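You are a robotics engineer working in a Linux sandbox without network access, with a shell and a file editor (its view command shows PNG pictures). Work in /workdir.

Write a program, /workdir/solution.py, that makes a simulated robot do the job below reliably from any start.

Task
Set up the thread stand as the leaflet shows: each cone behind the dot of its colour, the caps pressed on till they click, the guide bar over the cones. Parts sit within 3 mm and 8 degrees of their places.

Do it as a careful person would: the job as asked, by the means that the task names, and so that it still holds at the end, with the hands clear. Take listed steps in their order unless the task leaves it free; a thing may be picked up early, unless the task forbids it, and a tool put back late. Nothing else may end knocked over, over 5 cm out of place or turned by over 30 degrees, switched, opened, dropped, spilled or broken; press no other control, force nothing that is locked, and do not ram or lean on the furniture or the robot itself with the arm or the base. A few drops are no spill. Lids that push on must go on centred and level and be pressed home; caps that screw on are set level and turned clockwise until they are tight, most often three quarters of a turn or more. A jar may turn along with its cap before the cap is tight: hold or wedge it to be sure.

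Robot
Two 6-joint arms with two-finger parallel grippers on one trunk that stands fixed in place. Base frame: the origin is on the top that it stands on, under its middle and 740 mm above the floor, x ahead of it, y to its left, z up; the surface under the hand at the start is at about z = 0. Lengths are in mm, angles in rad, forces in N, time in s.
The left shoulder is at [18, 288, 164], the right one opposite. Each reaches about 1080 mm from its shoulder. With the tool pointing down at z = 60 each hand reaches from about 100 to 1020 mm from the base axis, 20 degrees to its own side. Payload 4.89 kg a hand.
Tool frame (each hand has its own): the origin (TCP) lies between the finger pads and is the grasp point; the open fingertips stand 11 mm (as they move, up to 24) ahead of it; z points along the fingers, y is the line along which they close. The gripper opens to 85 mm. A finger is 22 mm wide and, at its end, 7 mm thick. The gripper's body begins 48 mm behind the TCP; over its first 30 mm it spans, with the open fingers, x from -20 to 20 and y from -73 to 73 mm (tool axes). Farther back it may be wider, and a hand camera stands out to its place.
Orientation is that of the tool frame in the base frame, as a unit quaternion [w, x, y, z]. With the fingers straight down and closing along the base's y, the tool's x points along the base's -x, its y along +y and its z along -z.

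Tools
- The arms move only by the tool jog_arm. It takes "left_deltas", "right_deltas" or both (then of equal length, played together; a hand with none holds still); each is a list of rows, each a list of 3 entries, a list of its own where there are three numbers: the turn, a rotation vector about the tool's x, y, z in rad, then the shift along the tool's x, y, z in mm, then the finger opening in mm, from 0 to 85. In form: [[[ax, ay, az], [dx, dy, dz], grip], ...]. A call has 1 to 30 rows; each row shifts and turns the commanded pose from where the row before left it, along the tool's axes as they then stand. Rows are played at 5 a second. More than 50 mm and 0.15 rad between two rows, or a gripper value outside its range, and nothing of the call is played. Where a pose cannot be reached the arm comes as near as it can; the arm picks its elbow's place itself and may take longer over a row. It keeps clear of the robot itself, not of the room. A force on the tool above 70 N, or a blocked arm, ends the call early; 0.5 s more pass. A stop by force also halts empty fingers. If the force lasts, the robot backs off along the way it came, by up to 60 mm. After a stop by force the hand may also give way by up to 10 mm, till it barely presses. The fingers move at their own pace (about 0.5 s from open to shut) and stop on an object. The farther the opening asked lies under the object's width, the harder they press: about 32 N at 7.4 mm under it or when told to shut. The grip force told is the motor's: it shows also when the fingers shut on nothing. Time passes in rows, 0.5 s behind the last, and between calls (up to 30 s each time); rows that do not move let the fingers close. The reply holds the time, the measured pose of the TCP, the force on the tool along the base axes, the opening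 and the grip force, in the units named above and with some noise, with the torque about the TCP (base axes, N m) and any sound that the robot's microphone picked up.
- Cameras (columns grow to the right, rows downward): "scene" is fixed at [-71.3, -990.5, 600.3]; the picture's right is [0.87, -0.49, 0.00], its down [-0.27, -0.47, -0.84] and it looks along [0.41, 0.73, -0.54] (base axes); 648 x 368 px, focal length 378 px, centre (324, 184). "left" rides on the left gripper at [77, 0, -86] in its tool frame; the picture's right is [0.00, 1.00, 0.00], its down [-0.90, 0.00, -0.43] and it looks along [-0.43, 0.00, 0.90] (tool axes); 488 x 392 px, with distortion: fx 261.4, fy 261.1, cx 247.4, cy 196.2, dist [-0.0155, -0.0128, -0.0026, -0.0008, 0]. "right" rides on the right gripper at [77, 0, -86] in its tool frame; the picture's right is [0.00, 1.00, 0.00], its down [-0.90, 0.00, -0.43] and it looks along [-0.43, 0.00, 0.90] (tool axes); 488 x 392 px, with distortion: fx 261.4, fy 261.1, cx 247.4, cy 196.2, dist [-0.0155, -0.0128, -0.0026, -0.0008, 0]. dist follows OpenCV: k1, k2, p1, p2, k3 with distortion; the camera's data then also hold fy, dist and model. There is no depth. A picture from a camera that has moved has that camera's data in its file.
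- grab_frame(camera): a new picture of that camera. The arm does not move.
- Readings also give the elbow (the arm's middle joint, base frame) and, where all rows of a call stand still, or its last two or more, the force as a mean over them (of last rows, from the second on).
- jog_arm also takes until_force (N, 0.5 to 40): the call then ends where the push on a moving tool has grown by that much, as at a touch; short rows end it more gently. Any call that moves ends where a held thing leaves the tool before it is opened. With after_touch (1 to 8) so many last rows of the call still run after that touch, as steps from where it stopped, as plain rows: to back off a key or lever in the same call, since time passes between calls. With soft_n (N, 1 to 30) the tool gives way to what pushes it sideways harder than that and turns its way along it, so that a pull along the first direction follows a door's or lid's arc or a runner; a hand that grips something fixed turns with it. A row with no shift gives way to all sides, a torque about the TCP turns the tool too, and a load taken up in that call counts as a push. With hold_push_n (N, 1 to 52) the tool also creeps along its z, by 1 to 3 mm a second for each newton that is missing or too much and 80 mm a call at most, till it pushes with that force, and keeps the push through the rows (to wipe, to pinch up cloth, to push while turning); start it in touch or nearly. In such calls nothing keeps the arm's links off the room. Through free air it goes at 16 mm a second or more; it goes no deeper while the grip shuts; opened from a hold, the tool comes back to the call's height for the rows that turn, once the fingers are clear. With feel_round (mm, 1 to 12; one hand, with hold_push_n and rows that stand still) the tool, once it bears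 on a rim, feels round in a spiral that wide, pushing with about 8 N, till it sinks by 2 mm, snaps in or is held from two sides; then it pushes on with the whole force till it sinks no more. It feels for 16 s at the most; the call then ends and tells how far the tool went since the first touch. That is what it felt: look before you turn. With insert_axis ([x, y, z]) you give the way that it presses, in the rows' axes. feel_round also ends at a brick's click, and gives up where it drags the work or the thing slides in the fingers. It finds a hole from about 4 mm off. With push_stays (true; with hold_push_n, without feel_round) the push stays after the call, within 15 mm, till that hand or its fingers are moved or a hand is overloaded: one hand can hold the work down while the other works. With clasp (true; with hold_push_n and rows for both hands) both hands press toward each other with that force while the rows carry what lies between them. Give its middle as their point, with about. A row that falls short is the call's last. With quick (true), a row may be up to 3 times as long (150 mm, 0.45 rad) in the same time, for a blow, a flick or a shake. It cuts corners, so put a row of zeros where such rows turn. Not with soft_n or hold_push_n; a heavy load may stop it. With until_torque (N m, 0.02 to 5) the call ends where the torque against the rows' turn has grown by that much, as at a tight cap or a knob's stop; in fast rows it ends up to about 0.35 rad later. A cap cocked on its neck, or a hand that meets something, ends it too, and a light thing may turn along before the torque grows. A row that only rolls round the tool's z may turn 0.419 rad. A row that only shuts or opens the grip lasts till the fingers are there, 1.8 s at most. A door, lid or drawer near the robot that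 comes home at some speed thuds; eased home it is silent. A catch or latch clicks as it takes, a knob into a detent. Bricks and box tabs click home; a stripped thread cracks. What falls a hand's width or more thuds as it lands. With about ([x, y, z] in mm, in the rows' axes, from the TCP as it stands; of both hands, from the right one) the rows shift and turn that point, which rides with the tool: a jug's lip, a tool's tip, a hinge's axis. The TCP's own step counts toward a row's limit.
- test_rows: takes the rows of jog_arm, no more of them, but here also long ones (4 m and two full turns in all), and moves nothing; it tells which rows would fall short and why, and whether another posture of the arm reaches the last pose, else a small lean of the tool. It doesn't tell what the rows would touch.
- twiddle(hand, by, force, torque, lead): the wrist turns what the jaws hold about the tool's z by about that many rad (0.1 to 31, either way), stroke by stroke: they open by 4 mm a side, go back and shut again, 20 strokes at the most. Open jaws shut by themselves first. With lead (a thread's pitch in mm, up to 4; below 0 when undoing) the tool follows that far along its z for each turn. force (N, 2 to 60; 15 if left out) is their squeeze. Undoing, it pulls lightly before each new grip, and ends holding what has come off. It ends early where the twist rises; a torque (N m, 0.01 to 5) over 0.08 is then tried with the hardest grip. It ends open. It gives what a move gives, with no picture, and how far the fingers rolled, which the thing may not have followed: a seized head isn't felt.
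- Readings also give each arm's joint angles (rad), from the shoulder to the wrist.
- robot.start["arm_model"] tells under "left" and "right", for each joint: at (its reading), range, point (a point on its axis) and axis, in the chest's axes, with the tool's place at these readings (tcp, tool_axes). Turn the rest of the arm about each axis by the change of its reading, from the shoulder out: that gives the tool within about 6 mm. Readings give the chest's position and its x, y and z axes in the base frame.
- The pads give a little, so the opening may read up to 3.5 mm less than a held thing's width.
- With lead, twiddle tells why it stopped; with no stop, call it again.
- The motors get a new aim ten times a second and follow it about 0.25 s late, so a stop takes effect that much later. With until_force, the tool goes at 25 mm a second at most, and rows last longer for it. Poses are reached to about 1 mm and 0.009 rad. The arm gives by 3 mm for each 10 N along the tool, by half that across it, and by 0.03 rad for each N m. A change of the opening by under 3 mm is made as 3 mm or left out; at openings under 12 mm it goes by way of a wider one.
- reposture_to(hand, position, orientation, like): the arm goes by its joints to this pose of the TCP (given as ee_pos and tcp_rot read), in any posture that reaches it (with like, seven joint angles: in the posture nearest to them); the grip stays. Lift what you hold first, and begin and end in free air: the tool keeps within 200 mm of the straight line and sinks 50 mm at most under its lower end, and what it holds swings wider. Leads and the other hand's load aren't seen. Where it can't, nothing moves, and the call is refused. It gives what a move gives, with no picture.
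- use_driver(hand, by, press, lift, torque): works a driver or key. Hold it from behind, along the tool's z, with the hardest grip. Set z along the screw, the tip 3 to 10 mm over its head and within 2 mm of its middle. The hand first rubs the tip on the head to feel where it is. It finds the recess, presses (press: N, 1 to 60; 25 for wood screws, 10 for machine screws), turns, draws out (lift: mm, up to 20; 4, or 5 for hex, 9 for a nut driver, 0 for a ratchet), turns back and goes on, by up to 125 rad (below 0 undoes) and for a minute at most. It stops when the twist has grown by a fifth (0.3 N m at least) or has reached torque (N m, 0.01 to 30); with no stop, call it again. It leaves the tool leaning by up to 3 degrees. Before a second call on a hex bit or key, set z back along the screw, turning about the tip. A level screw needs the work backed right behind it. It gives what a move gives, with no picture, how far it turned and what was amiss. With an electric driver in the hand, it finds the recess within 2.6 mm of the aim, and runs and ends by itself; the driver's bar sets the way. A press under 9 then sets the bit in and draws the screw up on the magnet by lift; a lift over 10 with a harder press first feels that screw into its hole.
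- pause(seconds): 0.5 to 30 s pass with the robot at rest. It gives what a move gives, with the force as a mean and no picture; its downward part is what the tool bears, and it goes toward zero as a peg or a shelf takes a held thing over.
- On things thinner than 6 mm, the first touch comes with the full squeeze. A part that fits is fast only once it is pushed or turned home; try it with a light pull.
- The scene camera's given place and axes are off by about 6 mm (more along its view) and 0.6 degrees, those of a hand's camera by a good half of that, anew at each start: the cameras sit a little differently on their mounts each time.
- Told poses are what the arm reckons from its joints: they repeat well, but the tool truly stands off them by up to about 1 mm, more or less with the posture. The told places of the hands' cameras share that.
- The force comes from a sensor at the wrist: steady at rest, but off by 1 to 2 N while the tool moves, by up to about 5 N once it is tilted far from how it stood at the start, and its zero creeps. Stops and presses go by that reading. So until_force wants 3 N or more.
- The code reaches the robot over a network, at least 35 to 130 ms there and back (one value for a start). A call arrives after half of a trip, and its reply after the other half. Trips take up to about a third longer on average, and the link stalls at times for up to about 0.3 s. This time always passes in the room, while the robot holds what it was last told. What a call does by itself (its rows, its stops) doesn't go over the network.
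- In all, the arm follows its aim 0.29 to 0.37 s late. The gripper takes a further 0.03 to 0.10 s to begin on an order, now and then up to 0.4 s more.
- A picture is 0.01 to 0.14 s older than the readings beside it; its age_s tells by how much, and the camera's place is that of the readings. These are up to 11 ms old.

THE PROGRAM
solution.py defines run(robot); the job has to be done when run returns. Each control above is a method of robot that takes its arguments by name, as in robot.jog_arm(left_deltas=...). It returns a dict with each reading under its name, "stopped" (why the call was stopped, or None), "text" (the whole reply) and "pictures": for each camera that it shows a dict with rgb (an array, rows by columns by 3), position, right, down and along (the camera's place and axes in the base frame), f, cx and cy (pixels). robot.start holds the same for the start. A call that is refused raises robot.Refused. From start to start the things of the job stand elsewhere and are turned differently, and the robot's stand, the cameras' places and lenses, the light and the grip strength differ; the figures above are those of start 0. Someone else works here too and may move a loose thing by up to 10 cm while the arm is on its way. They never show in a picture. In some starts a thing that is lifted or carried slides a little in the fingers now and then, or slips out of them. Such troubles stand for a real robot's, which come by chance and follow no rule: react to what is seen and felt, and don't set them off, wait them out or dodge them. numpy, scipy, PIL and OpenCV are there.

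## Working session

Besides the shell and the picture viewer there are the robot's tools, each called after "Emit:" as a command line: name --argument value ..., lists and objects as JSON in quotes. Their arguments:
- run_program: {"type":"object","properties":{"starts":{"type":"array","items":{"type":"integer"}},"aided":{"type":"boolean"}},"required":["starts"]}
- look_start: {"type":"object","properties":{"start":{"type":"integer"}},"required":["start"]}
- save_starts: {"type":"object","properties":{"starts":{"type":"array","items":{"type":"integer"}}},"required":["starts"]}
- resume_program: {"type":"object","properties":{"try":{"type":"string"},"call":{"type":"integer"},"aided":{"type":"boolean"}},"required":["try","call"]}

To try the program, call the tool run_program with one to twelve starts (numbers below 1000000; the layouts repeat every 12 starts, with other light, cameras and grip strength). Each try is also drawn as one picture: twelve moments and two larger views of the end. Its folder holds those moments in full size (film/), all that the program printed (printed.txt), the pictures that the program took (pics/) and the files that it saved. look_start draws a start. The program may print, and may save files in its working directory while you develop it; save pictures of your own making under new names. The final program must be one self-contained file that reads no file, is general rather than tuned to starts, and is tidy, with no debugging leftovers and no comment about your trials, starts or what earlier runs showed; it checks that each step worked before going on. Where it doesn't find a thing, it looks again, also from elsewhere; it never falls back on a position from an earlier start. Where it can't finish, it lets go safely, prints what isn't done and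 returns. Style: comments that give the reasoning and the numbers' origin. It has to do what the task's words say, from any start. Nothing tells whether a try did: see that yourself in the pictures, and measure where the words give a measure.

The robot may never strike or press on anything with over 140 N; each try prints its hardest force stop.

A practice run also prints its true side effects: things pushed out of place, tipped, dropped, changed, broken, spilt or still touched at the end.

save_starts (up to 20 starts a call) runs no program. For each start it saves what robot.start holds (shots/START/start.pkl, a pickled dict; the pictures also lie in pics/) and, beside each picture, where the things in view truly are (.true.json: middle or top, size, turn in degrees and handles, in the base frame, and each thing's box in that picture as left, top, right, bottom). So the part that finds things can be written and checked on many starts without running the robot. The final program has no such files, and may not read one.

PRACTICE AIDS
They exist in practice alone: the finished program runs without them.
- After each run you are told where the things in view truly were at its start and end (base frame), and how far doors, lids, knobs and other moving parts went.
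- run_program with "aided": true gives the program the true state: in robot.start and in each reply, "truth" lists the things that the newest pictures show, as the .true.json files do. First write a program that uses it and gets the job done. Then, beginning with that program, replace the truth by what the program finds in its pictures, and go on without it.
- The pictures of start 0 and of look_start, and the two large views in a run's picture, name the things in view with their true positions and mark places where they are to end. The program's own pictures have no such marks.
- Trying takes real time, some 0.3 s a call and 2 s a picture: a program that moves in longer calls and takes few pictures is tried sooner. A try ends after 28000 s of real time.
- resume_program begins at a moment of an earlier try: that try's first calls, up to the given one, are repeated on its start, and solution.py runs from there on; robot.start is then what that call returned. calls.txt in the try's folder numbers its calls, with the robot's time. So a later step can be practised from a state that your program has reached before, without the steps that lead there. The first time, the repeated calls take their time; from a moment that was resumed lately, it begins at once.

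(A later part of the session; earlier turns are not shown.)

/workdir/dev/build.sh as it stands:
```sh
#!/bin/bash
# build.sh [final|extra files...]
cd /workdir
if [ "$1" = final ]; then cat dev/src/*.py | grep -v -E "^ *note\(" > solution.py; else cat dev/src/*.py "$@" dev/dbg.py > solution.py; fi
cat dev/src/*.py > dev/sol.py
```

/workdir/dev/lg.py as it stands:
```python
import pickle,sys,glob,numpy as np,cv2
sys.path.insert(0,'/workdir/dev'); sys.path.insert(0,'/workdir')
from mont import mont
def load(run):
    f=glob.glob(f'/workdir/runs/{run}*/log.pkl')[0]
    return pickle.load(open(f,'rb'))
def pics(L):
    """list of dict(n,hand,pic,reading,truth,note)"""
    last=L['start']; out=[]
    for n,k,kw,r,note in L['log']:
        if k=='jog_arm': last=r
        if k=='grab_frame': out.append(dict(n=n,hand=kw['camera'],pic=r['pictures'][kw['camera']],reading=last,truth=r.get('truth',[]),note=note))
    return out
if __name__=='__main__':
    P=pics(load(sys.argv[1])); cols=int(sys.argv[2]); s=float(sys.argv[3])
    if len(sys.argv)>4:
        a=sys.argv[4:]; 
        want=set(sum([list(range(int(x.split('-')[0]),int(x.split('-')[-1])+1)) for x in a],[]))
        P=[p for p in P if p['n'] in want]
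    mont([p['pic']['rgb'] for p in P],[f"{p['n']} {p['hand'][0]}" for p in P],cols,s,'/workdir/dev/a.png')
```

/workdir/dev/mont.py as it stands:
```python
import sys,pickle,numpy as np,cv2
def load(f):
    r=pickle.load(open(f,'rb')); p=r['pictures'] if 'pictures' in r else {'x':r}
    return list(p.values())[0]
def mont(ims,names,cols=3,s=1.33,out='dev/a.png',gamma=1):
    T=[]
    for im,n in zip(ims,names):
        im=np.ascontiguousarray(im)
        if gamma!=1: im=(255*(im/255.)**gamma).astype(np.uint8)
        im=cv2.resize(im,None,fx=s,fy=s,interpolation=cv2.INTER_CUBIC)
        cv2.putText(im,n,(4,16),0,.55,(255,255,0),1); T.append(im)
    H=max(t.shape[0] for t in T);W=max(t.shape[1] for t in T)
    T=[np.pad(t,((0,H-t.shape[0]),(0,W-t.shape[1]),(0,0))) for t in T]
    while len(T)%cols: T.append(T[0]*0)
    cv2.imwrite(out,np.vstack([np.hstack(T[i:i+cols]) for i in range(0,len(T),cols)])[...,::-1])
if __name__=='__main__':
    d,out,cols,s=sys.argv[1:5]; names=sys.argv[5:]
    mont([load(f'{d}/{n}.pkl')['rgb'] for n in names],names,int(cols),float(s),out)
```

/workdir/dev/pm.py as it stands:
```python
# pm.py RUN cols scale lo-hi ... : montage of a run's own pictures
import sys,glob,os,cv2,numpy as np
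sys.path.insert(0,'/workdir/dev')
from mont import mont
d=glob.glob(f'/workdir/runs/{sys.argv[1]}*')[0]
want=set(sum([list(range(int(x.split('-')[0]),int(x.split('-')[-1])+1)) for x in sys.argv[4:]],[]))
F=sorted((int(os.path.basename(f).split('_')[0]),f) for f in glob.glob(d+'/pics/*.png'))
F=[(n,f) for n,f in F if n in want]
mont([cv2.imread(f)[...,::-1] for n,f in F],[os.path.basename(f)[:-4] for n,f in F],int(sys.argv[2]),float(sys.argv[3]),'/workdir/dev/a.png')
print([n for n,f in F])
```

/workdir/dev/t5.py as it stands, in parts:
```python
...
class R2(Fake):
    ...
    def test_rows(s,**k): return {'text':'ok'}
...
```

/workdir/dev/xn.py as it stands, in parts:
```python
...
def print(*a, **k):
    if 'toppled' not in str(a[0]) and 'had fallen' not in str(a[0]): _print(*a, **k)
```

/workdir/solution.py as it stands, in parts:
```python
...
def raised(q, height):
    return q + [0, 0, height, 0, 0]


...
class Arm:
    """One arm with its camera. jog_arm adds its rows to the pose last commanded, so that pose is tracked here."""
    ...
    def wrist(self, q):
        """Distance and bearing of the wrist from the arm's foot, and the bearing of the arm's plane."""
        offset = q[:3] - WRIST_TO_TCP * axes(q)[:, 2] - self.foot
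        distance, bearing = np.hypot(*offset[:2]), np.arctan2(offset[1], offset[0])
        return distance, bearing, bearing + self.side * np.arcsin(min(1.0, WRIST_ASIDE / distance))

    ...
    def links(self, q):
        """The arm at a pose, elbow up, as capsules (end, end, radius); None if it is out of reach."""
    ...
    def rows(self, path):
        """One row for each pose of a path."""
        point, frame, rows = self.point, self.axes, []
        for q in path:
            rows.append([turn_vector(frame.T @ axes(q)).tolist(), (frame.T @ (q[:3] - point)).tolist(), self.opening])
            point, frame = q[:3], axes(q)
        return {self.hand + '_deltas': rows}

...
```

```bash
cd /workdir && cat dev/src/50_room.py; cat runs/050_start105/printed.txt
```

```text
# ---------------------------------------------------------------------------------------------------------------
# Keeping clear. Everything stands on the table, so a map of heights will do: a pose that is clear in it is also
# clear all the way up from there.
# ---------------------------------------------------------------------------------------------------------------

class Room:
    CORNER, SIZE, CELL = np.array([-400.0, -1100.0]), (750, 1100), 2.0

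    def __init__(self, things, above=-np.inf, below=np.inf):
        """Only what has its top between two heights counts; that goes for the table too."""
        pieces = [points for thing in things for points in thing.pieces() if above < points[:, 2].max() < below]
        self.pieces = sorted(pieces, key=lambda points: points[:, 2].max())
        self.table = 0.0 if above < 0 else -np.inf
        # The wall is somewhere behind the leaflet, so the arms stay in front of the leaflet's back.
        self.wall = max([p[:, 0].max() for thing in things if thing.kind == 'leaflet' for p in thing.pieces()] + [740])
        self.maps = {}

    def heights(self, margin):
        """The map with every footprint widened by a margin."""
        if margin not in self.maps:
            heights = np.full(self.SIZE, self.table, np.float32)
            for points in self.pieces:
                widened = (points[:, None, :2] + circle(margin, 0, count=12)[:, :2]).reshape(-1, 2)
                hull = cv2.convexHull(np.round((widened - self.CORNER)[:, ::-1] / self.CELL * 16).astype(np.int32))
                cv2.fillConvexPoly(heights, hull, float(points[:, 2].max()), shift=4)
            heights[int((self.wall - margin - self.CORNER[0]) / self.CELL):] = 5000
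            self.maps[margin] = heights
        return self.maps[margin]

    def overlap(self, points, margin):
        """How far a set of points (or each of several) would have to rise to be over everything within the margin."""
        cells = np.clip(np.round((points[..., :2] - self.CORNER) / self.CELL).astype(int), 0, np.array(self.SIZE) - 1)
        return (self.heights(margin)[cells[..., 0], cells[..., 1]] - points[..., 2]).max(-1)

    def arm_overlap(self, links, q, tool_points, margin):
        """The same for an arm at a pose: its links, and the points that ride with its tool. The wrist's housings jut
        up to 30 mm out of their capsules, which matters where they come down among the things."""
        wrist = [(start, end, radius + 32 * (min(start[2], end[2]) < 210)) for start, end, radius in links[4:7]]
        return max(self.overlap(placed(frame_of(q[:3], axes(q)), tool_points), margin),
                   *(self.overlap(capsule_points(start, end) - radius * UP, radius + 5)
                     for start, end, radius in links[2:4] + wrist + links[7:]))


def distance_to(capsules, points):
    """Least distance from some points to the surfaces of some capsules."""
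    least = np.inf
    for start, end, radius in capsules:
        along = np.clip((points - start) @ (end - start) / ((end - start) @ (end - start)), 0, 1)
        least = min(least, np.linalg.norm(points - start - along[:, None] * (end - start), axis=1).min() - radius)
    return least


def self_clearance(links, q, tool_points, others):
    """Least distance from an arm's hand, load and wrist to its own foot and upper arm, and to other capsules."""
    near = links[:3] + others
    return min(distance_to(near, placed(frame_of(q[:3], axes(q)), tool_points[::4])),
               *(distance_to(near, capsule_points(start, end)) - radius for start, end, radius in links[5:]))


Trying again: the holder slipped out of the fingers.
Trying again: no grip on the holder clears its neighbours.
Trying again: the holder had fallen and is stood up first.
Trying again: the holder slipped out of the fingers.
Trying again: the holder had fallen and is stood up first.
Trying again: the left arm fell short of its aim.
Trying again: the left arm fell short of its aim.
Trying again: the left arm fell short of its aim.
Trying again: the left arm fell short of its aim.
Trying again: the left arm fell short of its aim.
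Trying again: the holder had fallen and is stood up first.
Trying again: the blue is not where it was.
Trying again: the blue slipped out of the fingers.
The thread stand is set up.
```

```bash
cd /workdir && cp solution.py dev/final_050.py && awk '{print $4}' runs/050_start105/calls.txt | sort | uniq -c; ls runs/050_start105/pics/*.png | sed 's/.*\///; s/.png//' | sort -n | tr '\n' ' '; echo; sed -n '263,380p' dev/src/60_job.py
```

```text
    238 grab_frame
    567 jog_arm
    736 test_rows
000_left 000_right 000_scene 009_left 012_left 015_left 019_left 022_left 028_right 031_right 034_right 038_right 041_right 045_right 048_right 052_right 055_right 058_right 065_left 068_left 072_left 075_left 078_left 082_left 086_left 093_left 099_left 103_left 107_left 110_left 118_left 123_left 128_left 242_left 245_left 253_left 259_left 263_left 267_left 270_left 277_left 282_left 286_left 292_right 296_right 302_right 308_right 313_right 365_right 368_right 375_right 380_right 386_right 389_right 392_right 408_right 411_right 414_right 417_right 420_right 427_left 430_left 433_left 436_left 439_left 443_left 448_right 451_right 455_right 458_right 683_right 687_right 690_right 693_right 696_right 702_left 705_left 708_left 712_left 715_left 718_left 723_right 726_right 730_right 733_right 882_right 885_right 902_right 905_right 908_right 911_right 914_right 918_right 921_right 927_left 930_left 933_left 936_left 939_left 942_left 946_left 949_left 954_right 957_right 960_right 963_right 976_left 979_left 1027_left 1030_left 1033_left 1037_left 1040_left 1043_left 1046_left 1052_right 1055_right 1058_right 1061_right 1064_right 1067_right 1071_right 1074_right 1077_right 1080_right 1083_right 1086_right 1103_right 1106_right 1127_right 1130_right 1133_right 1136_right 1139_right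 1142_right 1146_right 1152_left 1155_left 1158_left 1161_left 1164_left 1167_left 1170_left 1173_left 1178_right 1181_right 1185_right 1188_right 1191_right 1194_right 1200_right 1205_right 1210_right 1213_right 1217_right 1223_right 1228_right 1233_right 1238_left 1242_left 1245_left 1248_left 1251_left 1254_left 1261_right 1264_right 1267_right 1270_right 1273_right 1276_right 1281_left 1284_left 1287_left 1290_left 1293_left 1296_left 1311_left 1314_left 1317_left 1320_left 1323_left 1329_right 1332_right 1335_right 1338_right 1341_right 1344_right 1349_left 1352_left 1356_left 1359_left 1362_left 1365_left 1371_left 1376_left 1382_left 1387_right 1390_right 1397_right 1402_right 1408_right 1413_left 1416_left 1422_left 1427_left 1433_left 1439_right 1442_right 1448_right 1453_right 1459_right 1462_right 1465_right 1471_right 1476_right 1481_right 1486_left 1490_left 1496_left 1501_left 1506_left 1509_left 1512_left 1518_left 1523_left 1528_left 1533_right 1536_right 1542_right 1548_right 1553_right 1556_right 1559_right 1565_right 1570_right 1578_right 1581_right 1584_right 1590_right 1595_right 1601_right 
                    halves = placed(self.stand.frame, [(PIN_X, -85, 0), (PIN_X, 85, 0)])[:, :2]
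                    views = [view for half in halves for view in self.look_round(half)]
                    if views:
                        fair.append(find_cap_on_plate(views, self.stand, self.things()[1:]))
                        note('fallen', kind, fair[-1].frame, fair[-1].pitch, fair[-1].match, self.stand.point[:2], _pack(views, self.things()))
                best = max(fair, key=lambda thing: thing.match, default=None)
                if best is None or best.match < FAIR_MATCH:
                    break
                self.loose = [other for other in self.loose if not other.kind == kind == 'mast'] + [best]
                fair = [thing for thing in fair if np.linalg.norm(thing.point - best.point) > 40]

    def locate(self, view, thing):
        """A loose thing's place from close by."""
        if thing.kind == 'mast' and thing.stands and thing.point[2] > MAST_IN_BLOCK / 2:
            block = self.locate(view, Thing('block', upright(thing.point * [1, 1, 0], thing.yaw)))
            if hole_is_empty(view, block.frame @ frame_of(BLOCK_TOP * UP)):
                raise Trouble('the mast is not in its block')
            return self.leaning_mast(view, block.frame @ frame_of(MAST_IN_BLOCK * UP))
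        if thing.kind == 'mast':
            return refined([view], thing, (2, 2, 0, 0.02, 0), reaches=(8, 4, 2, 1.5))
        is_round = thing.is_level and thing.kind not in ('bar', 'block')
        spread = (2, 2, 0.4, 0 if is_round else 0.03, 0)
        if thing.kind == 'cap' and gap(thing.point[:2], self.stand) < 15:       # white on white
            return refined([view], thing, spread)
        rough = best_place([view], thing.kind, thing.frame, 8, 1, [0] if is_round else np.radians(np.arange(-6, 7, 2)))
        note('locate', thing.kind, rough.frame, rough.match)
        if rough.match < (0.42 if thing.stands else 0.3):
            raise Trouble(f'the {thing.kind} is not where it was')
        return refined([view], rough, spread)

    @staticmethod
    def leaning_mast(view, frame):
        """The mast stands loose in a hole and may lean by 0.03 either way."""
        def frame_at(x):
            return frame @ frame_of((0, 0, 0), turn((x[0], x[1], 0)))

        return Thing('mast', frame_at(fit_outline([view], 'mast', frame_at, (0.02, 0.02), reaches=(8, 4, 2, 1.5))[0]))

    def seen_in_place(self, kind, place):
        """Looks at a place on the stand. Returns the part, in the stand's frame, if it sits there."""
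        back, height = {'holder': (100, 220), 'mast': (0, 275), 'bar': (40, 300)}.get(kind, (50, 220))
        q = pose(placed(self.stand.frame, (place[0] - back, place[1], height)), self.stand.yaw)
        arm, _ = self.go_to_first([(self.active, q), (self.other(self.active), q)])
        if arm is None:
            raise Trouble('no clear way to look at the stand')
        view = self.look(arm)
        self.stand = fit_stand([view], self.stand, self.colours, 10) or self.stand
        frame = self.stand.frame @ frame_of((*place, SEAT[kind]))
        if kind == 'mast':
            there = not hole_is_empty(view, self.stand.frame @ frame_of((*place, SOCKET_TOP)))
            frame = self.leaning_mast(view, frame).frame
        else:
            if kind == 'bar':          # its weight draws the loose mast forward by 4.5 mm, and it sags by 0.07
                frame = self.stand.frame @ pitched((SOCKET_X - 4.5, 0, SEAT[kind]), 0, -0.07)
            # A cap may still lack its press, and a holder doesn't show against its pad.
            frames = np.array([frame_of(rise * UP) @ frame for rise in ((0, 2, 4, 6) if kind == 'cap' else (0,))])
            behind = [p for thing in self.things() if thing.kind == 'pad' and kind == 'holder' for p in thing.pieces()]
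            match = agreement([view], kind, frames, behind).max()
            note('check', kind, frame, match)
            there = match > 0.28
        return Thing(kind, np.linalg.inv(self.stand.frame) @ frame) if there else None

    # --- Taking and setting down -------------------------------------------------------------------------------

    @staticmethod
    def grip_pose(thing, grip, yaw, tilt):
        """The pose at which the fingers take a thing. A leaning finger takes it near its lowest corner."""
        aside = 7.7 * np.clip(tilt / 0.6, -1, 1)
        spot = placed(thing.frame, grip.height * UP) + ((11 - abs(aside)) * np.sin(abs(tilt)) - grip.depth) * UP
        return pose(spot - axes(pose(spot, yaw, tilt)) @ (-aside, 0, fingertip(grip.width)), yaw, tilt)

    @staticmethod
    def grip_angles(thing):
        """Each yaw and tilt with which a thing can be taken, and how little it is liked."""
        if thing.stands:
            count = {'bar': 1, 'mast': 4}.get(thing.kind, 24)
            return [(thing.yaw + 2 * np.pi * i / count, tilt, 8 * tilt)
                    for i in range(count) for tilt in (0, 0.3, 0.55, 0.75)]
        # The hand leans toward the top of a fallen part, so that it can lean the other way to stand it up. The jaws
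        # turn a part that is a little askew, and a round one on its head can be taken from any side.
        any_side = thing.is_level and thing.kind != 'bar'
        askews = np.arange(12) * np.pi / 12 if any_side else (0, 0.2, -0.2)
        change = thing.pitch - np.copysign(LYING, thing.pitch) * needs_two_turns(thing.kind, thing.pitch)

        def dislike(askew, tilt, pitch):
            return (tilt ** 2 + (tilt - pitch) ** 2 + 30 * shortfall(thing.kind, tilt - pitch)
                    + 60 * abs(askew) * (not any_side))

        return [(thing.yaw + half + askew, tilt, dislike(askew, tilt, pitch))
                for half, pitch in ((0, change), (np.pi, -change)) for askew in askews
                for tilt in np.linspace(*TILTS, 20)]

    def grip_options(self, thing, grip, mouth):
        """Arms and poses to take a thing with, the most upright, roomy and little turned first."""
        underside = thing.skin()[:, 2].min()
        room = Room([other for other in self.things() if other is not thing], above=underside + 2)
        points = np.vstack([hand_points(grip.opening), hand_points(grip.width)[::3]])
        options = []
        for arm, (yaw, tilt, dislike) in itertools.product(self.arms, self.grip_angles(thing)):
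            q = arm.unwound(self.grip_pose(thing, grip, yaw, tilt))
            roll = abs(q[3] - arm.wrist(q)[2])
            fitting = pose(mouth + q[:3] - thing.point + 80 * UP, self.stand.yaw, tilt) if thing.stands else q
            if (thing.stands and roll > 2.8) or not all(self.is_free(arm, at, points, 8) for at in (q, fitting)):
                continue
            tightness = next((cost for margin, cost in ((9, 0), (5, 1.5), (2, 7)) if
                              room.arm_overlap(arm.links(q), q, points, margin) < -3), None)
            if tightness is not None:
                reach = np.linalg.norm(q[:3] - arm.foot) + np.linalg.norm(mouth - arm.foot)
                cost = dislike + tightness + 0.4 * roll + 0.3 * abs(q[3]) + reach / 250 + 0.5 * (arm is not self.active)
                options.append((cost + self.whim(), arm, q))
        return [option[1:] for option in sorted(options, key=lambda option: option[0])]

    def take(self, kind, mouth):
        """Takes the part of a kind that is nearest to where it goes, of those that the hand can get at. Fallen ones
        and those on the plate come first, as they are in the way. Returns the arm and the part as it was found."""
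        parts = sorted((thing for thing in self.loose if thing.kind == kind),
                       key=lambda thing: np.linalg.norm(thing.point - mouth))
        self.mast_may_lie = kind == 'mast'
```

```bash
cd /workdir && sed -n '925,1135p' runs/050_start105/calls.txt | awk '{printf "%s:%s%s ", $1, substr($4,1,1), ($4=="jog_arm"?"@"$2:"")}' ; echo; python3 dev/pm.py 050_start105 5 0.6 946-1106
```

```text
925:j@657.1 926:t 927:j@664.0 928:j@666.9 929:g 930:j@667.9 931:j@671.0 932:g 933:j@672.6 934:j@673.8 935:j@675.5 936:j@676.8 937:t 938:j@684.8 939:j@687.7 940:j@690.5 941:j@691.8 942:t 943:j@695.2 944:j@698.3 945:j@701.1 946:j@702.4 947:t 948:j@706.1 949:j@709.0 950:j@711.9 951:j@713.1 952:t 953:j@717.5 954:j@720.3 955:j@723.4 956:j@724.6 957:t 958:j@728.3 959:j@731.1 960:j@734.0 961:j@735.2 962:t 963:t 964:t 965:t 966:t 967:t 968:t 969:t 970:t 971:j@745.1 972:j@748.0 973:j@750.2 974:j@751.7 975:t 976:j@756.6 977:j@758.1 978:g 979:t 980:j@760.4 981:g 982:t 983:j@762.6 984:g 985:t 986:j@765.7 987:g 988:t 989:j@767.8 990:g 991:t 992:j@770.5 993:g 994:t 995:j@775.6 996:g 997:t 998:j@779.6 999:t 1000:j@784.0 1001:j@785.6 1002:g 1003:t 1004:j@787.9 1005:g 1006:t 1007:j@790.1 1008:g 1009:t 1010:j@793.0 1011:g 1012:t 1013:j@795.2 1014:g 1015:t 1016:j@797.9 1017:g 1018:t 1019:j@803.0 1020:g 1021:t 1022:j@807.9 1023:g 1024:t 1025:j@811.6 1026:g 1027:t 1028:j@815.1 1029:g 1030:t 1031:j@820.9 1032:g 1033:t 1034:j@826.3 1035:g 1036:t 1037:j@836.9 1038:t 1039:j@839.0 1040:t 1041:t 1042:t 1043:t 1044:t 1045:t 1046:j@840.8 1047:t 1048:j@843.0 1049:t 1050:j@847.1 1051:g 1052:j@848.1 1053:j@851.2 1054:g 1055:j@852.8 1056:j@854.0 1057:j@855.7 1058:j@857.0 1059:t 1060:t 1061:t 1062:t 1063:t 1064:t 1065:t 1066:t 1067:t 1068:j@862.2 1069:j@865.1 1070:j@867.3 1071:j@868.7 1072:t 1073:j@874.5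 1074:j@876.0 1075:g 1076:t 1077:j@878.2 1078:g 1079:t 1080:j@880.5 1081:g 1082:t 1083:j@883.4 1084:g 1085:t 1086:j@885.6 1087:g 1088:t 1089:j@888.3 1090:g 1091:t 1092:j@893.4 1093:g 1094:t 1095:j@897.5 1096:t 1097:j@901.8 1098:j@903.2 1099:g 1100:t 1101:j@905.5 1102:g 1103:t 1104:j@907.8 1105:g 1106:t 1107:j@910.9 1108:g 1109:t 1110:j@913.0 1111:g 1112:t 1113:j@915.7 1114:g 1115:t 1116:j@920.8 1117:g 1118:t 1119:j@925.9 1120:g 1121:t 1122:j@931.2 1123:t 1124:j@935.6 1125:g 1126:t 1127:j@939.7 1128:g 1129:t 1130:j@943.8 1131:g 1132:t 1133:j@949.1 1134:g 1135:t 
[946, 949, 954, 957, 960, 963, 976, 979, 1027, 1030, 1033, 1037, 1040, 1043, 1046, 1052, 1055, 1058, 1061, 1064, 1067, 1071, 1074, 1077, 1080, 1083, 1086, 1103, 1106]
```

View /workdir/dev/a.png

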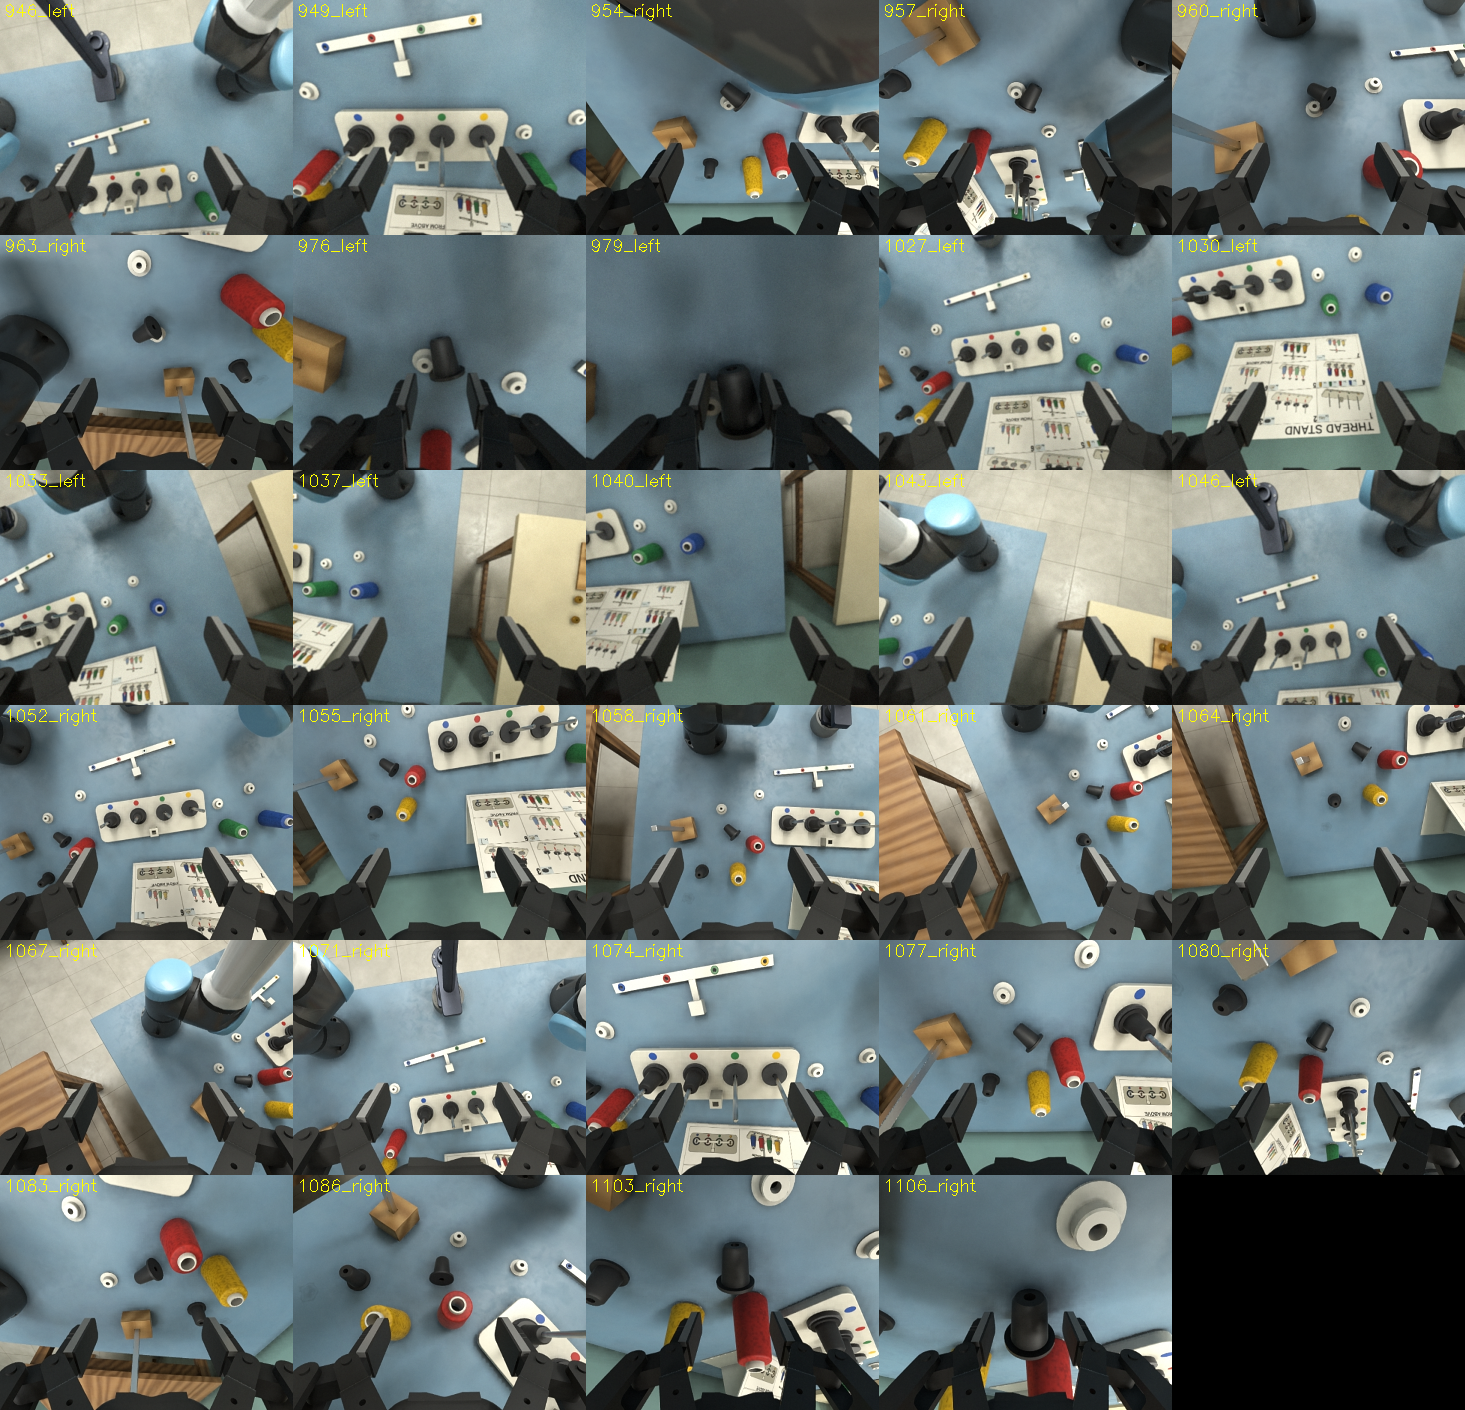

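```bash
cd /workdir && dev/build.sh && cat dev/tr.py | head -40
```

```text
# trace a run: python3 dev/tr.py RUN [from to] [-v]
from lg import *
import sol as S
np.set_printoptions(linewidth=200,suppress=True,precision=1)
a=[x for x in sys.argv[1:] if x[0]!='-']; V='-v' in sys.argv
L=load(a[0]); lo=int(a[1]) if len(a)>1 else 0; hi=int(a[2]) if len(a)>2 else 1e9
def f(x):
    if isinstance(x,np.ndarray):
        if x.shape==(4,4): return f"[{x[0,3]:.1f} {x[1,3]:.1f} {x[2,3]:.1f} lean {np.degrees(x[0,2]):.1f} {np.degrees(x[1,2]):.1f}]"
        return str(np.round(x,3).tolist())
    if isinstance(x,(float,np.floating)): return f'{x:.2f}'
    return str(x)
for n,k,kw,r,notes in L['log']:
    if not lo<=n<=hi: continue
    for t in notes: print(n,'  #',*[f(x) for x in t if x is not None and not isinstance(x,dict)])
    if k=='jog_arm':
        h='left' if 'left_deltas' in kw else 'right'; rows=kw[h+'_deltas']
        heard=[l for l in r['text'].split('\n') if 'heard' in l or 'leant' in l]
        if V or r['stopped'] or heard:
            print(n,f"t{r['t']:.0f}",h[0],len(rows),'g',rows[-1][2],np.array(r[h+'_ee_pos']),'w',r[h+'_width'],'gf',r[h+'_gripper_force'],'F',np.array(r[h+'_contact_force']),(r['stopped'] or '')[:70],*heard)
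    elif V and k=='grab_frame': print(n,'pic')
```

Emit:
run_program --starts '[105]'

```text
start 105: the program ran to its end; ended at 773 s after 723 calls; force stops 0; side effects: none; picture: runs/051_start105/film.png
truly, at the start (base frame, mm): thread stand base middle [371.0, -3.0, 74.0], turned -90.0 degrees; felt pad middle [248.0, 295.0, 5.0], turned 1.0 degrees; cone holder middle [524.0, -172.0, 24.0], turned -143.0 degrees; yellow thread cone middle [529.0, -286.0, 53.0], turned -65.0 degrees; felt pad middle [241.0, 372.0, 5.0], turned 172.0 degrees; cone holder middle [216.0, -397.0, 24.0], turned 152.0 degrees; green thread cone middle [447.0, 244.0, 53.0], turned 122.0 degrees; felt pad middle [68.0, 92.0, 5.0], turned 168.0 degrees; cone holder middle [537.0, -406.0, 24.0], turned -124.0 degrees; red thread cone middle [436.0, -236.0, 53.0], turned -79.0 degrees; felt pad middle [245.0, 211.0, 5.0], turned -102.0 degrees; cone holder middle [82.0, -232.0, 24.0], turned 85.0 degrees; blue thread cone middle [438.0, 380.0, 53.0], turned 68.0 degrees; square mast middle [399.0, -469.0, 111.0], turned -75.0 degrees; thread guide bar middle [199.0, -31.0, 13.0], turned -82.0 degrees; spool cap middle [331.0, 332.0, 8.0], turned -123.0 degrees
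truly, at the end (base frame, mm): thread stand base middle [370.0, -3.0, 74.0], turned -90.0 degrees; felt pad middle [362.0, 40.0, 22.0], turned 1.0 degrees; cone holder middle [363.0, -131.0, 50.0], turned -156.0 degrees; yellow thread cone middle [363.0, 125.0, 83.0], turned -65.0 degrees; felt pad middle [363.0, 124.0, 22.0], turned 167.0 degrees; cone holder middle [362.0, 125.0, 50.0], turned 171.0 degrees; green thread cone middle [362.0, 39.0, 83.0], turned 122.0 degrees; felt pad middle [362.0, -45.0, 22.0], turned -75.0 degrees; red thread cone middle [363.0, -44.0, 83.0], turned -79.0 degrees; felt pad middle [362.0, -131.0, 22.0], turned -81.0 degrees; blue thread cone middle [363.0, -132.0, 83.0], turned 53.0 degrees; square mast middle [415.0, -3.0, 123.0], turned -90.0 degrees; thread guide bar middle [387.0, -3.0, 220.0], turned -90.0 degrees; spool cap middle [363.0, 40.0, 145.0], turned -118.0 degrees; spool cap middle [363.0, 125.0, 145.0], turned -91.0 degrees; spool cap middle [362.0, -45.0, 145.0], turned -49.0 degrees
Trying again: the holder is not where it was.
The thread stand is set up.
cpu 40
```

```bash
cd /workdir && cat > dev/x105.py <<'E'
def run(robot):
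    np.set_printoptions(suppress=True, precision=2, linewidth=200)
    print(robot.start['text'])
    arm = Arm(robot, 'left'); arm.opening = 0.0
    print('q', arm.q, 'wrist', arm.wrist(arm.q)); print('links', arm.links(arm.q))
    print(robot.test_rows(**arm.rows([raised(arm.q, -d) for d in (3, 6, 10, 16, 25)]))['text'])
    for cam in ('scene', 'left', 'right'): robot.grab_frame(camera=cam)
    r = robot.jog_arm(**arm.rows([raised(arm.q, -d) for d in np.arange(1.5, 16, 1.5)]), until_force=4)
    print(r['text'])
E
cat dev/src/*.py dev/x105.py | grep -v -E "^ *note\(" > solution.py
```

```text
(no output)
```

Emit:
resume_program --try "050_start105" --call 940

```text
start 105: the program ran to its end; ended at 694 s after 5 calls; force stops 0; side effects: ts holder1 is still touched; picture: runs/052_start105/film.png
truly, at the start (base frame, mm): thread stand base middle [371.0, -3.0, 74.0], turned -90.0 degrees; felt pad middle [248.0, 295.0, 5.0], turned 1.0 degrees; cone holder middle [524.0, -172.0, 24.0], turned -143.0 degrees; yellow thread cone middle [529.0, -286.0, 53.0], turned -65.0 degrees; felt pad middle [241.0, 372.0, 5.0], turned 172.0 degrees; cone holder middle [216.0, -397.0, 24.0], turned 152.0 degrees; green thread cone middle [447.0, 244.0, 53.0], turned 122.0 degrees; felt pad middle [68.0, 92.0, 5.0], turned 168.0 degrees; cone holder middle [537.0, -406.0, 24.0], turned -124.0 degrees; red thread cone middle [436.0, -236.0, 53.0], turned -79.0 degrees; felt pad middle [245.0, 211.0, 5.0], turned -102.0 degrees; cone holder middle [82.0, -232.0, 24.0], turned 85.0 degrees; blue thread cone middle [438.0, 380.0, 53.0], turned 68.0 degrees; square mast middle [399.0, -469.0, 111.0], turned -75.0 degrees; thread guide bar middle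 [199.0, -31.0, 13.0], turned -82.0 degrees; spool cap middle [331.0, 332.0, 8.0], turned -123.0 degrees
truly, at the end (base frame, mm): thread stand base middle [371.0, -3.0, 74.0], turned -90.0 degrees; felt pad middle [363.0, 40.0, 23.0], turned 2.0 degrees; cone holder middle [363.0, -130.0, 51.0], turned -152.0 degrees; yellow thread cone middle [529.0, -286.0, 53.0], turned -65.0 degrees; felt pad middle [363.0, 124.0, 23.0], turned 167.0 degrees; cone holder middle [281.0, -436.0, 20.0], turned -178.0 degrees; green thread cone middle [447.0, 244.0, 53.0], turned 122.0 degrees; felt pad middle [362.0, -45.0, 23.0], turned -75.0 degrees; cone holder middle [537.0, -406.0, 24.0], turned -124.0 degrees; red thread cone middle [436.0, -236.0, 53.0], turned -79.0 degrees; felt pad middle [362.0, -131.0, 23.0], turned -84.0 degrees; cone holder middle [362.0, -45.0, 51.0], turned 28.0 degrees; blue thread cone middle [438.0, 380.0, 53.0], turned 68.0 degrees; square mast middle [399.0, -469.0, 111.0], turned -75.0 degrees; thread guide bar middle [199.0, -31.0, 13.0], turned -82.0 degrees; spool cap middle [331.0, 332.0, 8.0], turned -123.0 degrees
t: 690.5
left_ee_pos: [280.5, -423.1, 35.1]
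left_tcp_rot: [0.002, 0.708, 0.707, -0.003]
left_contact_force: [-0.1, 0.9, 0.5]
left_moment: [-0.13, -0.04, 0.01]
left_width: 29.4
left_gripper_force: 37.9
left_joint angles: [1.161, 1.089, 0.0, 0.698, 1.792, 1.567, -0.414]
left_elbow: [204.0, 72.1, 361.0]
right_ee_pos: [420.4, -519.3, 429.6]
right_tcp_rot: [0.002, 0.0, 1.0, -0.001]
right_contact_force: [1.2, 0.0, 0.6]
right_moment: [0.0, 0.15, 0.01]
right_width: 41.2
right_gripper_force: 0.0
right_joint angles: [-0.635, -0.311, 0.0, 1.616, 1.307, 1.571, -0.635]
right_elbow: [-41.1, -336.9, 569.1]
left joints allow a turn about the tool's z of: [2.618, -0.524]
chest position: [0.1, 0.1, 163.9]
chest axes: [[1.0, 0.0, 0.0], [0.0, 1.0, 0.0], [0.0, 0.0, 1.0]]
q [ 280.5  -423.1    35.1    -1.57   -0.01] wrist (np.float64(869.8032351463129), np.float64(-1.3144909075567137), np.float64(-1.159817077696236))
links [(array([ 60., 420.,   0.]), array([ 60., 420., 164.]), 76), (array([ 60., 420., 164.]), array([-85.49, 356.6 , 164.  ]), 62), (array([-66.51, 364.87, 164.  ]), array([ 83.96,  19.6 , 360.91]), 55), (array([210.47,  74.73, 360.91]), array([ 71.31,  14.09, 360.91]), 58), (array([210.47,  74.73, 360.91]), array([ 363.39, -276.18,  276.45]), 42), (array([ 377.15, -270.19,  276.45]), array([ 240.55, -329.72,  276.45]), 42), (array([ 240.55, -329.72,  276.45]), array([ 280.5 , -421.39,  277.09]), 42), (array([ 280.5 , -421.25,  297.09]), array([ 280.5 , -422.22,  160.1 ]), 42)]
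left hand would fall short: row 1, 2, 3, 4, 5 (row 1: the arm would meet the other arm; short by 3.0 mm and 0.0 rad; no clear posture reaches the last pose from here; it does with the tool turned by [-0.192, 0.192, 0.0] rad about the base axes)
t: 693.5
left_ee_pos: [280.5, -423.1, 35.1]
left_tcp_rot: [0.002, 0.708, 0.707, -0.003]
left_contact_force: [0.1, 0.8, 0.4]
left_moment: [-0.12, 0.0, 0.0]
left_width: 29.4
left_gripper_force: 37.2
left_joint angles: [1.161, 1.089, 0.0, 0.698, 1.792, 1.567, -0.414]
left_elbow: [204.0, 72.1, 361.0]
right_ee_pos: [420.4, -519.3, 429.6]
right_tcp_rot: [0.002, 0.0, 1.0, -0.001]
right_contact_force: [1.3, -0.3, 0.7]
right_moment: [0.05, 0.17, 0.02]
right_width: 41.2
right_gripper_force: 0.2
right_joint angles: [-0.635, -0.311, 0.0, 1.616, 1.307, 1.571, -0.635]
right_elbow: [-41.1, -336.9, 569.1]
left joints allow a turn about the tool's z of: [2.618, -0.524]
chest position: [0.1, 0.1, 163.9]
chest axes: [[1.0, 0.0, 0.0], [0.0, 1.0, 0.0], [0.0, 0.0, 1.0]]
```

```bash
cd /workdir && cp dev/final_050.py solution.py && ls -lt dev/*.py | awk '{print $6,$7,$8,$9}' | column -c 200 | head -40; grep -l -E "mast|bar" dev/x*.py | xargs grep -n -E "guard ?= ?(2[0-9]|3[0-9]|40|force)|until_force ?= ?(2[0-9]|3[0-9]|40)|hold_push" | cut -c1-200 | head -20; ls runs | tr '\n' ' ' | cut -c1-1500
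```

```text
002_start1 003_start0 004_start0 005_start0 006_start0 007_start0 008_start0 009_start0 010_start0 011_start12 011_start13 011_start14 011_start15 012_start24 012_start25 012_start26 012_start27 012_start28 012_start29 012_start30 012_start31 012_start32 012_start33 012_start34 012_start35 013_start36 013_start37 014_start37 015_start36 015_start37 015_start38 015_start39 016_start36 017_start36 018_start37 018_start40 018_start41 018_start42 018_start43 018_start44 018_start45 018_start46 018_start47 019_start42 020_start44 021_start44 022_start44 023_start44 024_start48 024_start49 024_start50 024_start51 025_start49 026_start52 026_start53 026_start54 026_start55 026_start56 026_start57 026_start58 026_start59 027_start52 028_start52 029_start48 029_start53 029_start54 030_start60 030_start61 030_start62 031_start61 031_start62 032_start52 033_start52 034_start52 035_start56 036_start63 036_start64 036_start65 036_start66 036_start67 036_start68 036_start69 036_start70 037_start52 038_start52 039_start52 040_start71 040_start72 040_start73 040_start74 040_start75 040_start76 040_start77 040_start78 040_start79 040_start80 040_start81 040_start82 041_start75 042_start75 043_start75 044_start75 045_start75 046_start75 047_start75 048_start82 049_start83 049_start84 049_start85 049_start86 049_start87 049_start88 049_start89 049_start90 049_start91 049_start92 049_start93 049_start94 050_start100 050_start101 050_start102 050_start103 050_start104 050_start105 050_start106 05bash: column: command not found
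```

```bash
cd /workdir && ls dev | tr '\n' ' '; echo; for r in 003 004 005 006 007 008 009 010; do echo "== $r: $(wc -l < runs/${r}_start0/solution.py) lines; $(grep -c . runs/${r}_start0/printed.txt) printed"; grep -n -i -E "mast|bar" runs/${r}_start0/printed.txt | cut -c1-170 | head -6; done; python3 dev/tr.py 049_start88 | tail -22 | cut -c1-220
```

```text
a.png b.png ba1.py build.sh c.png c1.py col.py col2.py dbg.py dims.py e1.py e2.py e3.py e4.py e5.py e6.py e7.py e8.py e9.py ed.py ends.py ev.py ff.py final_040.py final_050.py fv.py geo.py gp.py lg.py lib0.py lib1.py m2.py meas.py mont.py off.py old.py pm.py res.py rp.py scenes.png sh.py sl.py sol.py src src_ctx7_backup src_v1 st.py sv.py sv2.py t1.py t10.py t2.py t3.py t4.py t5.py t6.py t7.py t8.py t9.py tr.py tt.py vw.py x1.py x105.py x2.py x3.py x82.py xd.py xe.py xf.py xm.py xn.py xr.py xr52.py xr55.py xr56.py xr75.py xs.py 
== 003: 54 lines; 53 printed
14:{'name': 'square mast', 'centre': [557.0, -550.0, 111.0], 'size': [12.0, 12.0, 210.0], 'yaw': -121.0, 'tilt': 0, 'foot_top_z': [6.0, 216.0]}
15:{'name': 'thread guide bar', 'centre': [197.0, -147.0, 13.0], 'size': [284.0, 75.0, 26.0], 'yaw': -78.0, 'tilt': 0, 'foot_top_z': [0.0, 26.0]}
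== 004: 82 lines; 36 printed
== 005: 70 lines; 109 printed
== 006: 72 lines; 63 printed
== 007: 70 lines; 153 printed
144:     {'name': 'square mast', 'centre': [557.0, -550.0, 236.0], 'size': [12.0, 12.0, 210.0], 'yaw': -121.0, 'tilt': 0, 'foot_top_z': [131.0, 341.0]}
152:     {'name': 'square mast', 'centre': [415.0, -150.0, 162.0], 'size': [12.0, 12.0, 210.0], 'yaw': -89.0, 'tilt': 0, 'foot_top_z': [57.0, 267.0]}
== 008: 56 lines; 33 printed
21:     square mast [414.0, -150.0, 123.0] -89.0 0 [18.0, 228.0]
25:     square mast [414.0, -150.0, 123.0] -89.0 0 [18.0, 228.0]
27:     square mast [413.0, -151.0, 123.0] -89.0 0 [18.0, 228.0]
28:     square mast [413.0, -151.0, 123.0] -89.0 0 [18.0, 228.0]
29:     square mast [413.0, -151.0, 123.0] -89.0 0 [18.0, 228.0]
30:     thread guide bar [197.0, -147.0, 13.0] -78.0 0 [0.0, 26.0]
== 009: 55 lines; 51 printed
15:     thread guide bar [388.0, -151.0, 222.0] -89.0 0 [208.0, 236.0]
19:     thread guide bar [389.0, -151.0, 222.0] -89.0 0 [208.0, 235.0]
21:     thread guide bar [383.0, -151.0, 220.0] -89.0 4 [204.0, 236.0]
22:     thread guide bar [383.0, -151.0, 220.0] -89.0 4 [204.0, 236.0]
23:     thread guide bar [383.0, -151.0, 220.0] -89.0 4 [204.0, 236.0]
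== 010: 49 lines; 30 printed
533 t561 l 14 g 0.0 [368.9 -42.7 166.6] w 21.2 gf 34.9 F [-0.5  0.2  1.4] stopped in row 11 (left hand): the force on the tool changed by as muc heard: snap
534   # seat cap 0.33 1
538   # check cap [368.1 -42.2 137.6 lean 0.0 0.0] 0.78
543   # locate cap [218.4 -367.4 0.0 lean 0.0 0.0] 0.90
552   # load cap [360.0 43.3 184.3 lean -0.0 -0.0] [0.686, 0.183, -0.105, 0.0] 0.60
557   # load cap [363.1 42.7 142.3 lean -0.1 0.1] [0.247, 0.051, -0.197, -0.001] 0.83
557 t595 r 14 g 0.0 [367.5  42.6 168.2] w 21.6 gf 34.9 F [ 0.  -1.1  1.1] stopped in row 10 (right hand): the force on the tool changed by as mu heard: snap
558   # seat cap 0.67 1
562   # check cap [362.8 43.0 136.9 lean 0.0 0.0] 0.77
565   # locate block [551.0 -516.3 0.0 lean 0.0 0.0] 0.88
565   # hole mast 0.95
574   # load mast [428.2 -79.1 86.4 lean 0.3 0.0] [-0.721, 0.043, -0.118, 0.004] 0.81
579   # load mast [427.9 -80.2 45.5 lean -0.4 0.2] [0.097, 0.269, 0.121, -0.003] 0.72
580 t625 r 11 g 0.0 [425.8 -79.9 203.4] w 12.0 gf 34.5 F [-0.9 -0.3  0.9] stopped in row 7 (right hand): the force on the tool changed by as muc
581   # seat mast -0.54 0
587   # hole mast 0.91
590   # locate bar [271.5 -99.0 0.0 lean 0.0 0.0] 0.87
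599   # load bar [426.8 -81.3 264.3 lean -0.4 0.1] [0.515, -0.252, -0.49, -0.001] 0.76
604   # load bar [427.1 -80.2 221.4 lean -0.2 0.1] [0.089, 0.346, -0.431, 0.001] 0.85
605 t654 r 11 g 0.0 [427.8 -80.  238.9] w 23.9 gf 34.2 F [0.  0.3 0.8] stopped in row 7 (right hand): the force on the tool changed by as muc
606   # seat bar 1.42 0
610   # check bar [422.8 -80.1 208.4 lean -4.0 -0.3] 0.55
```

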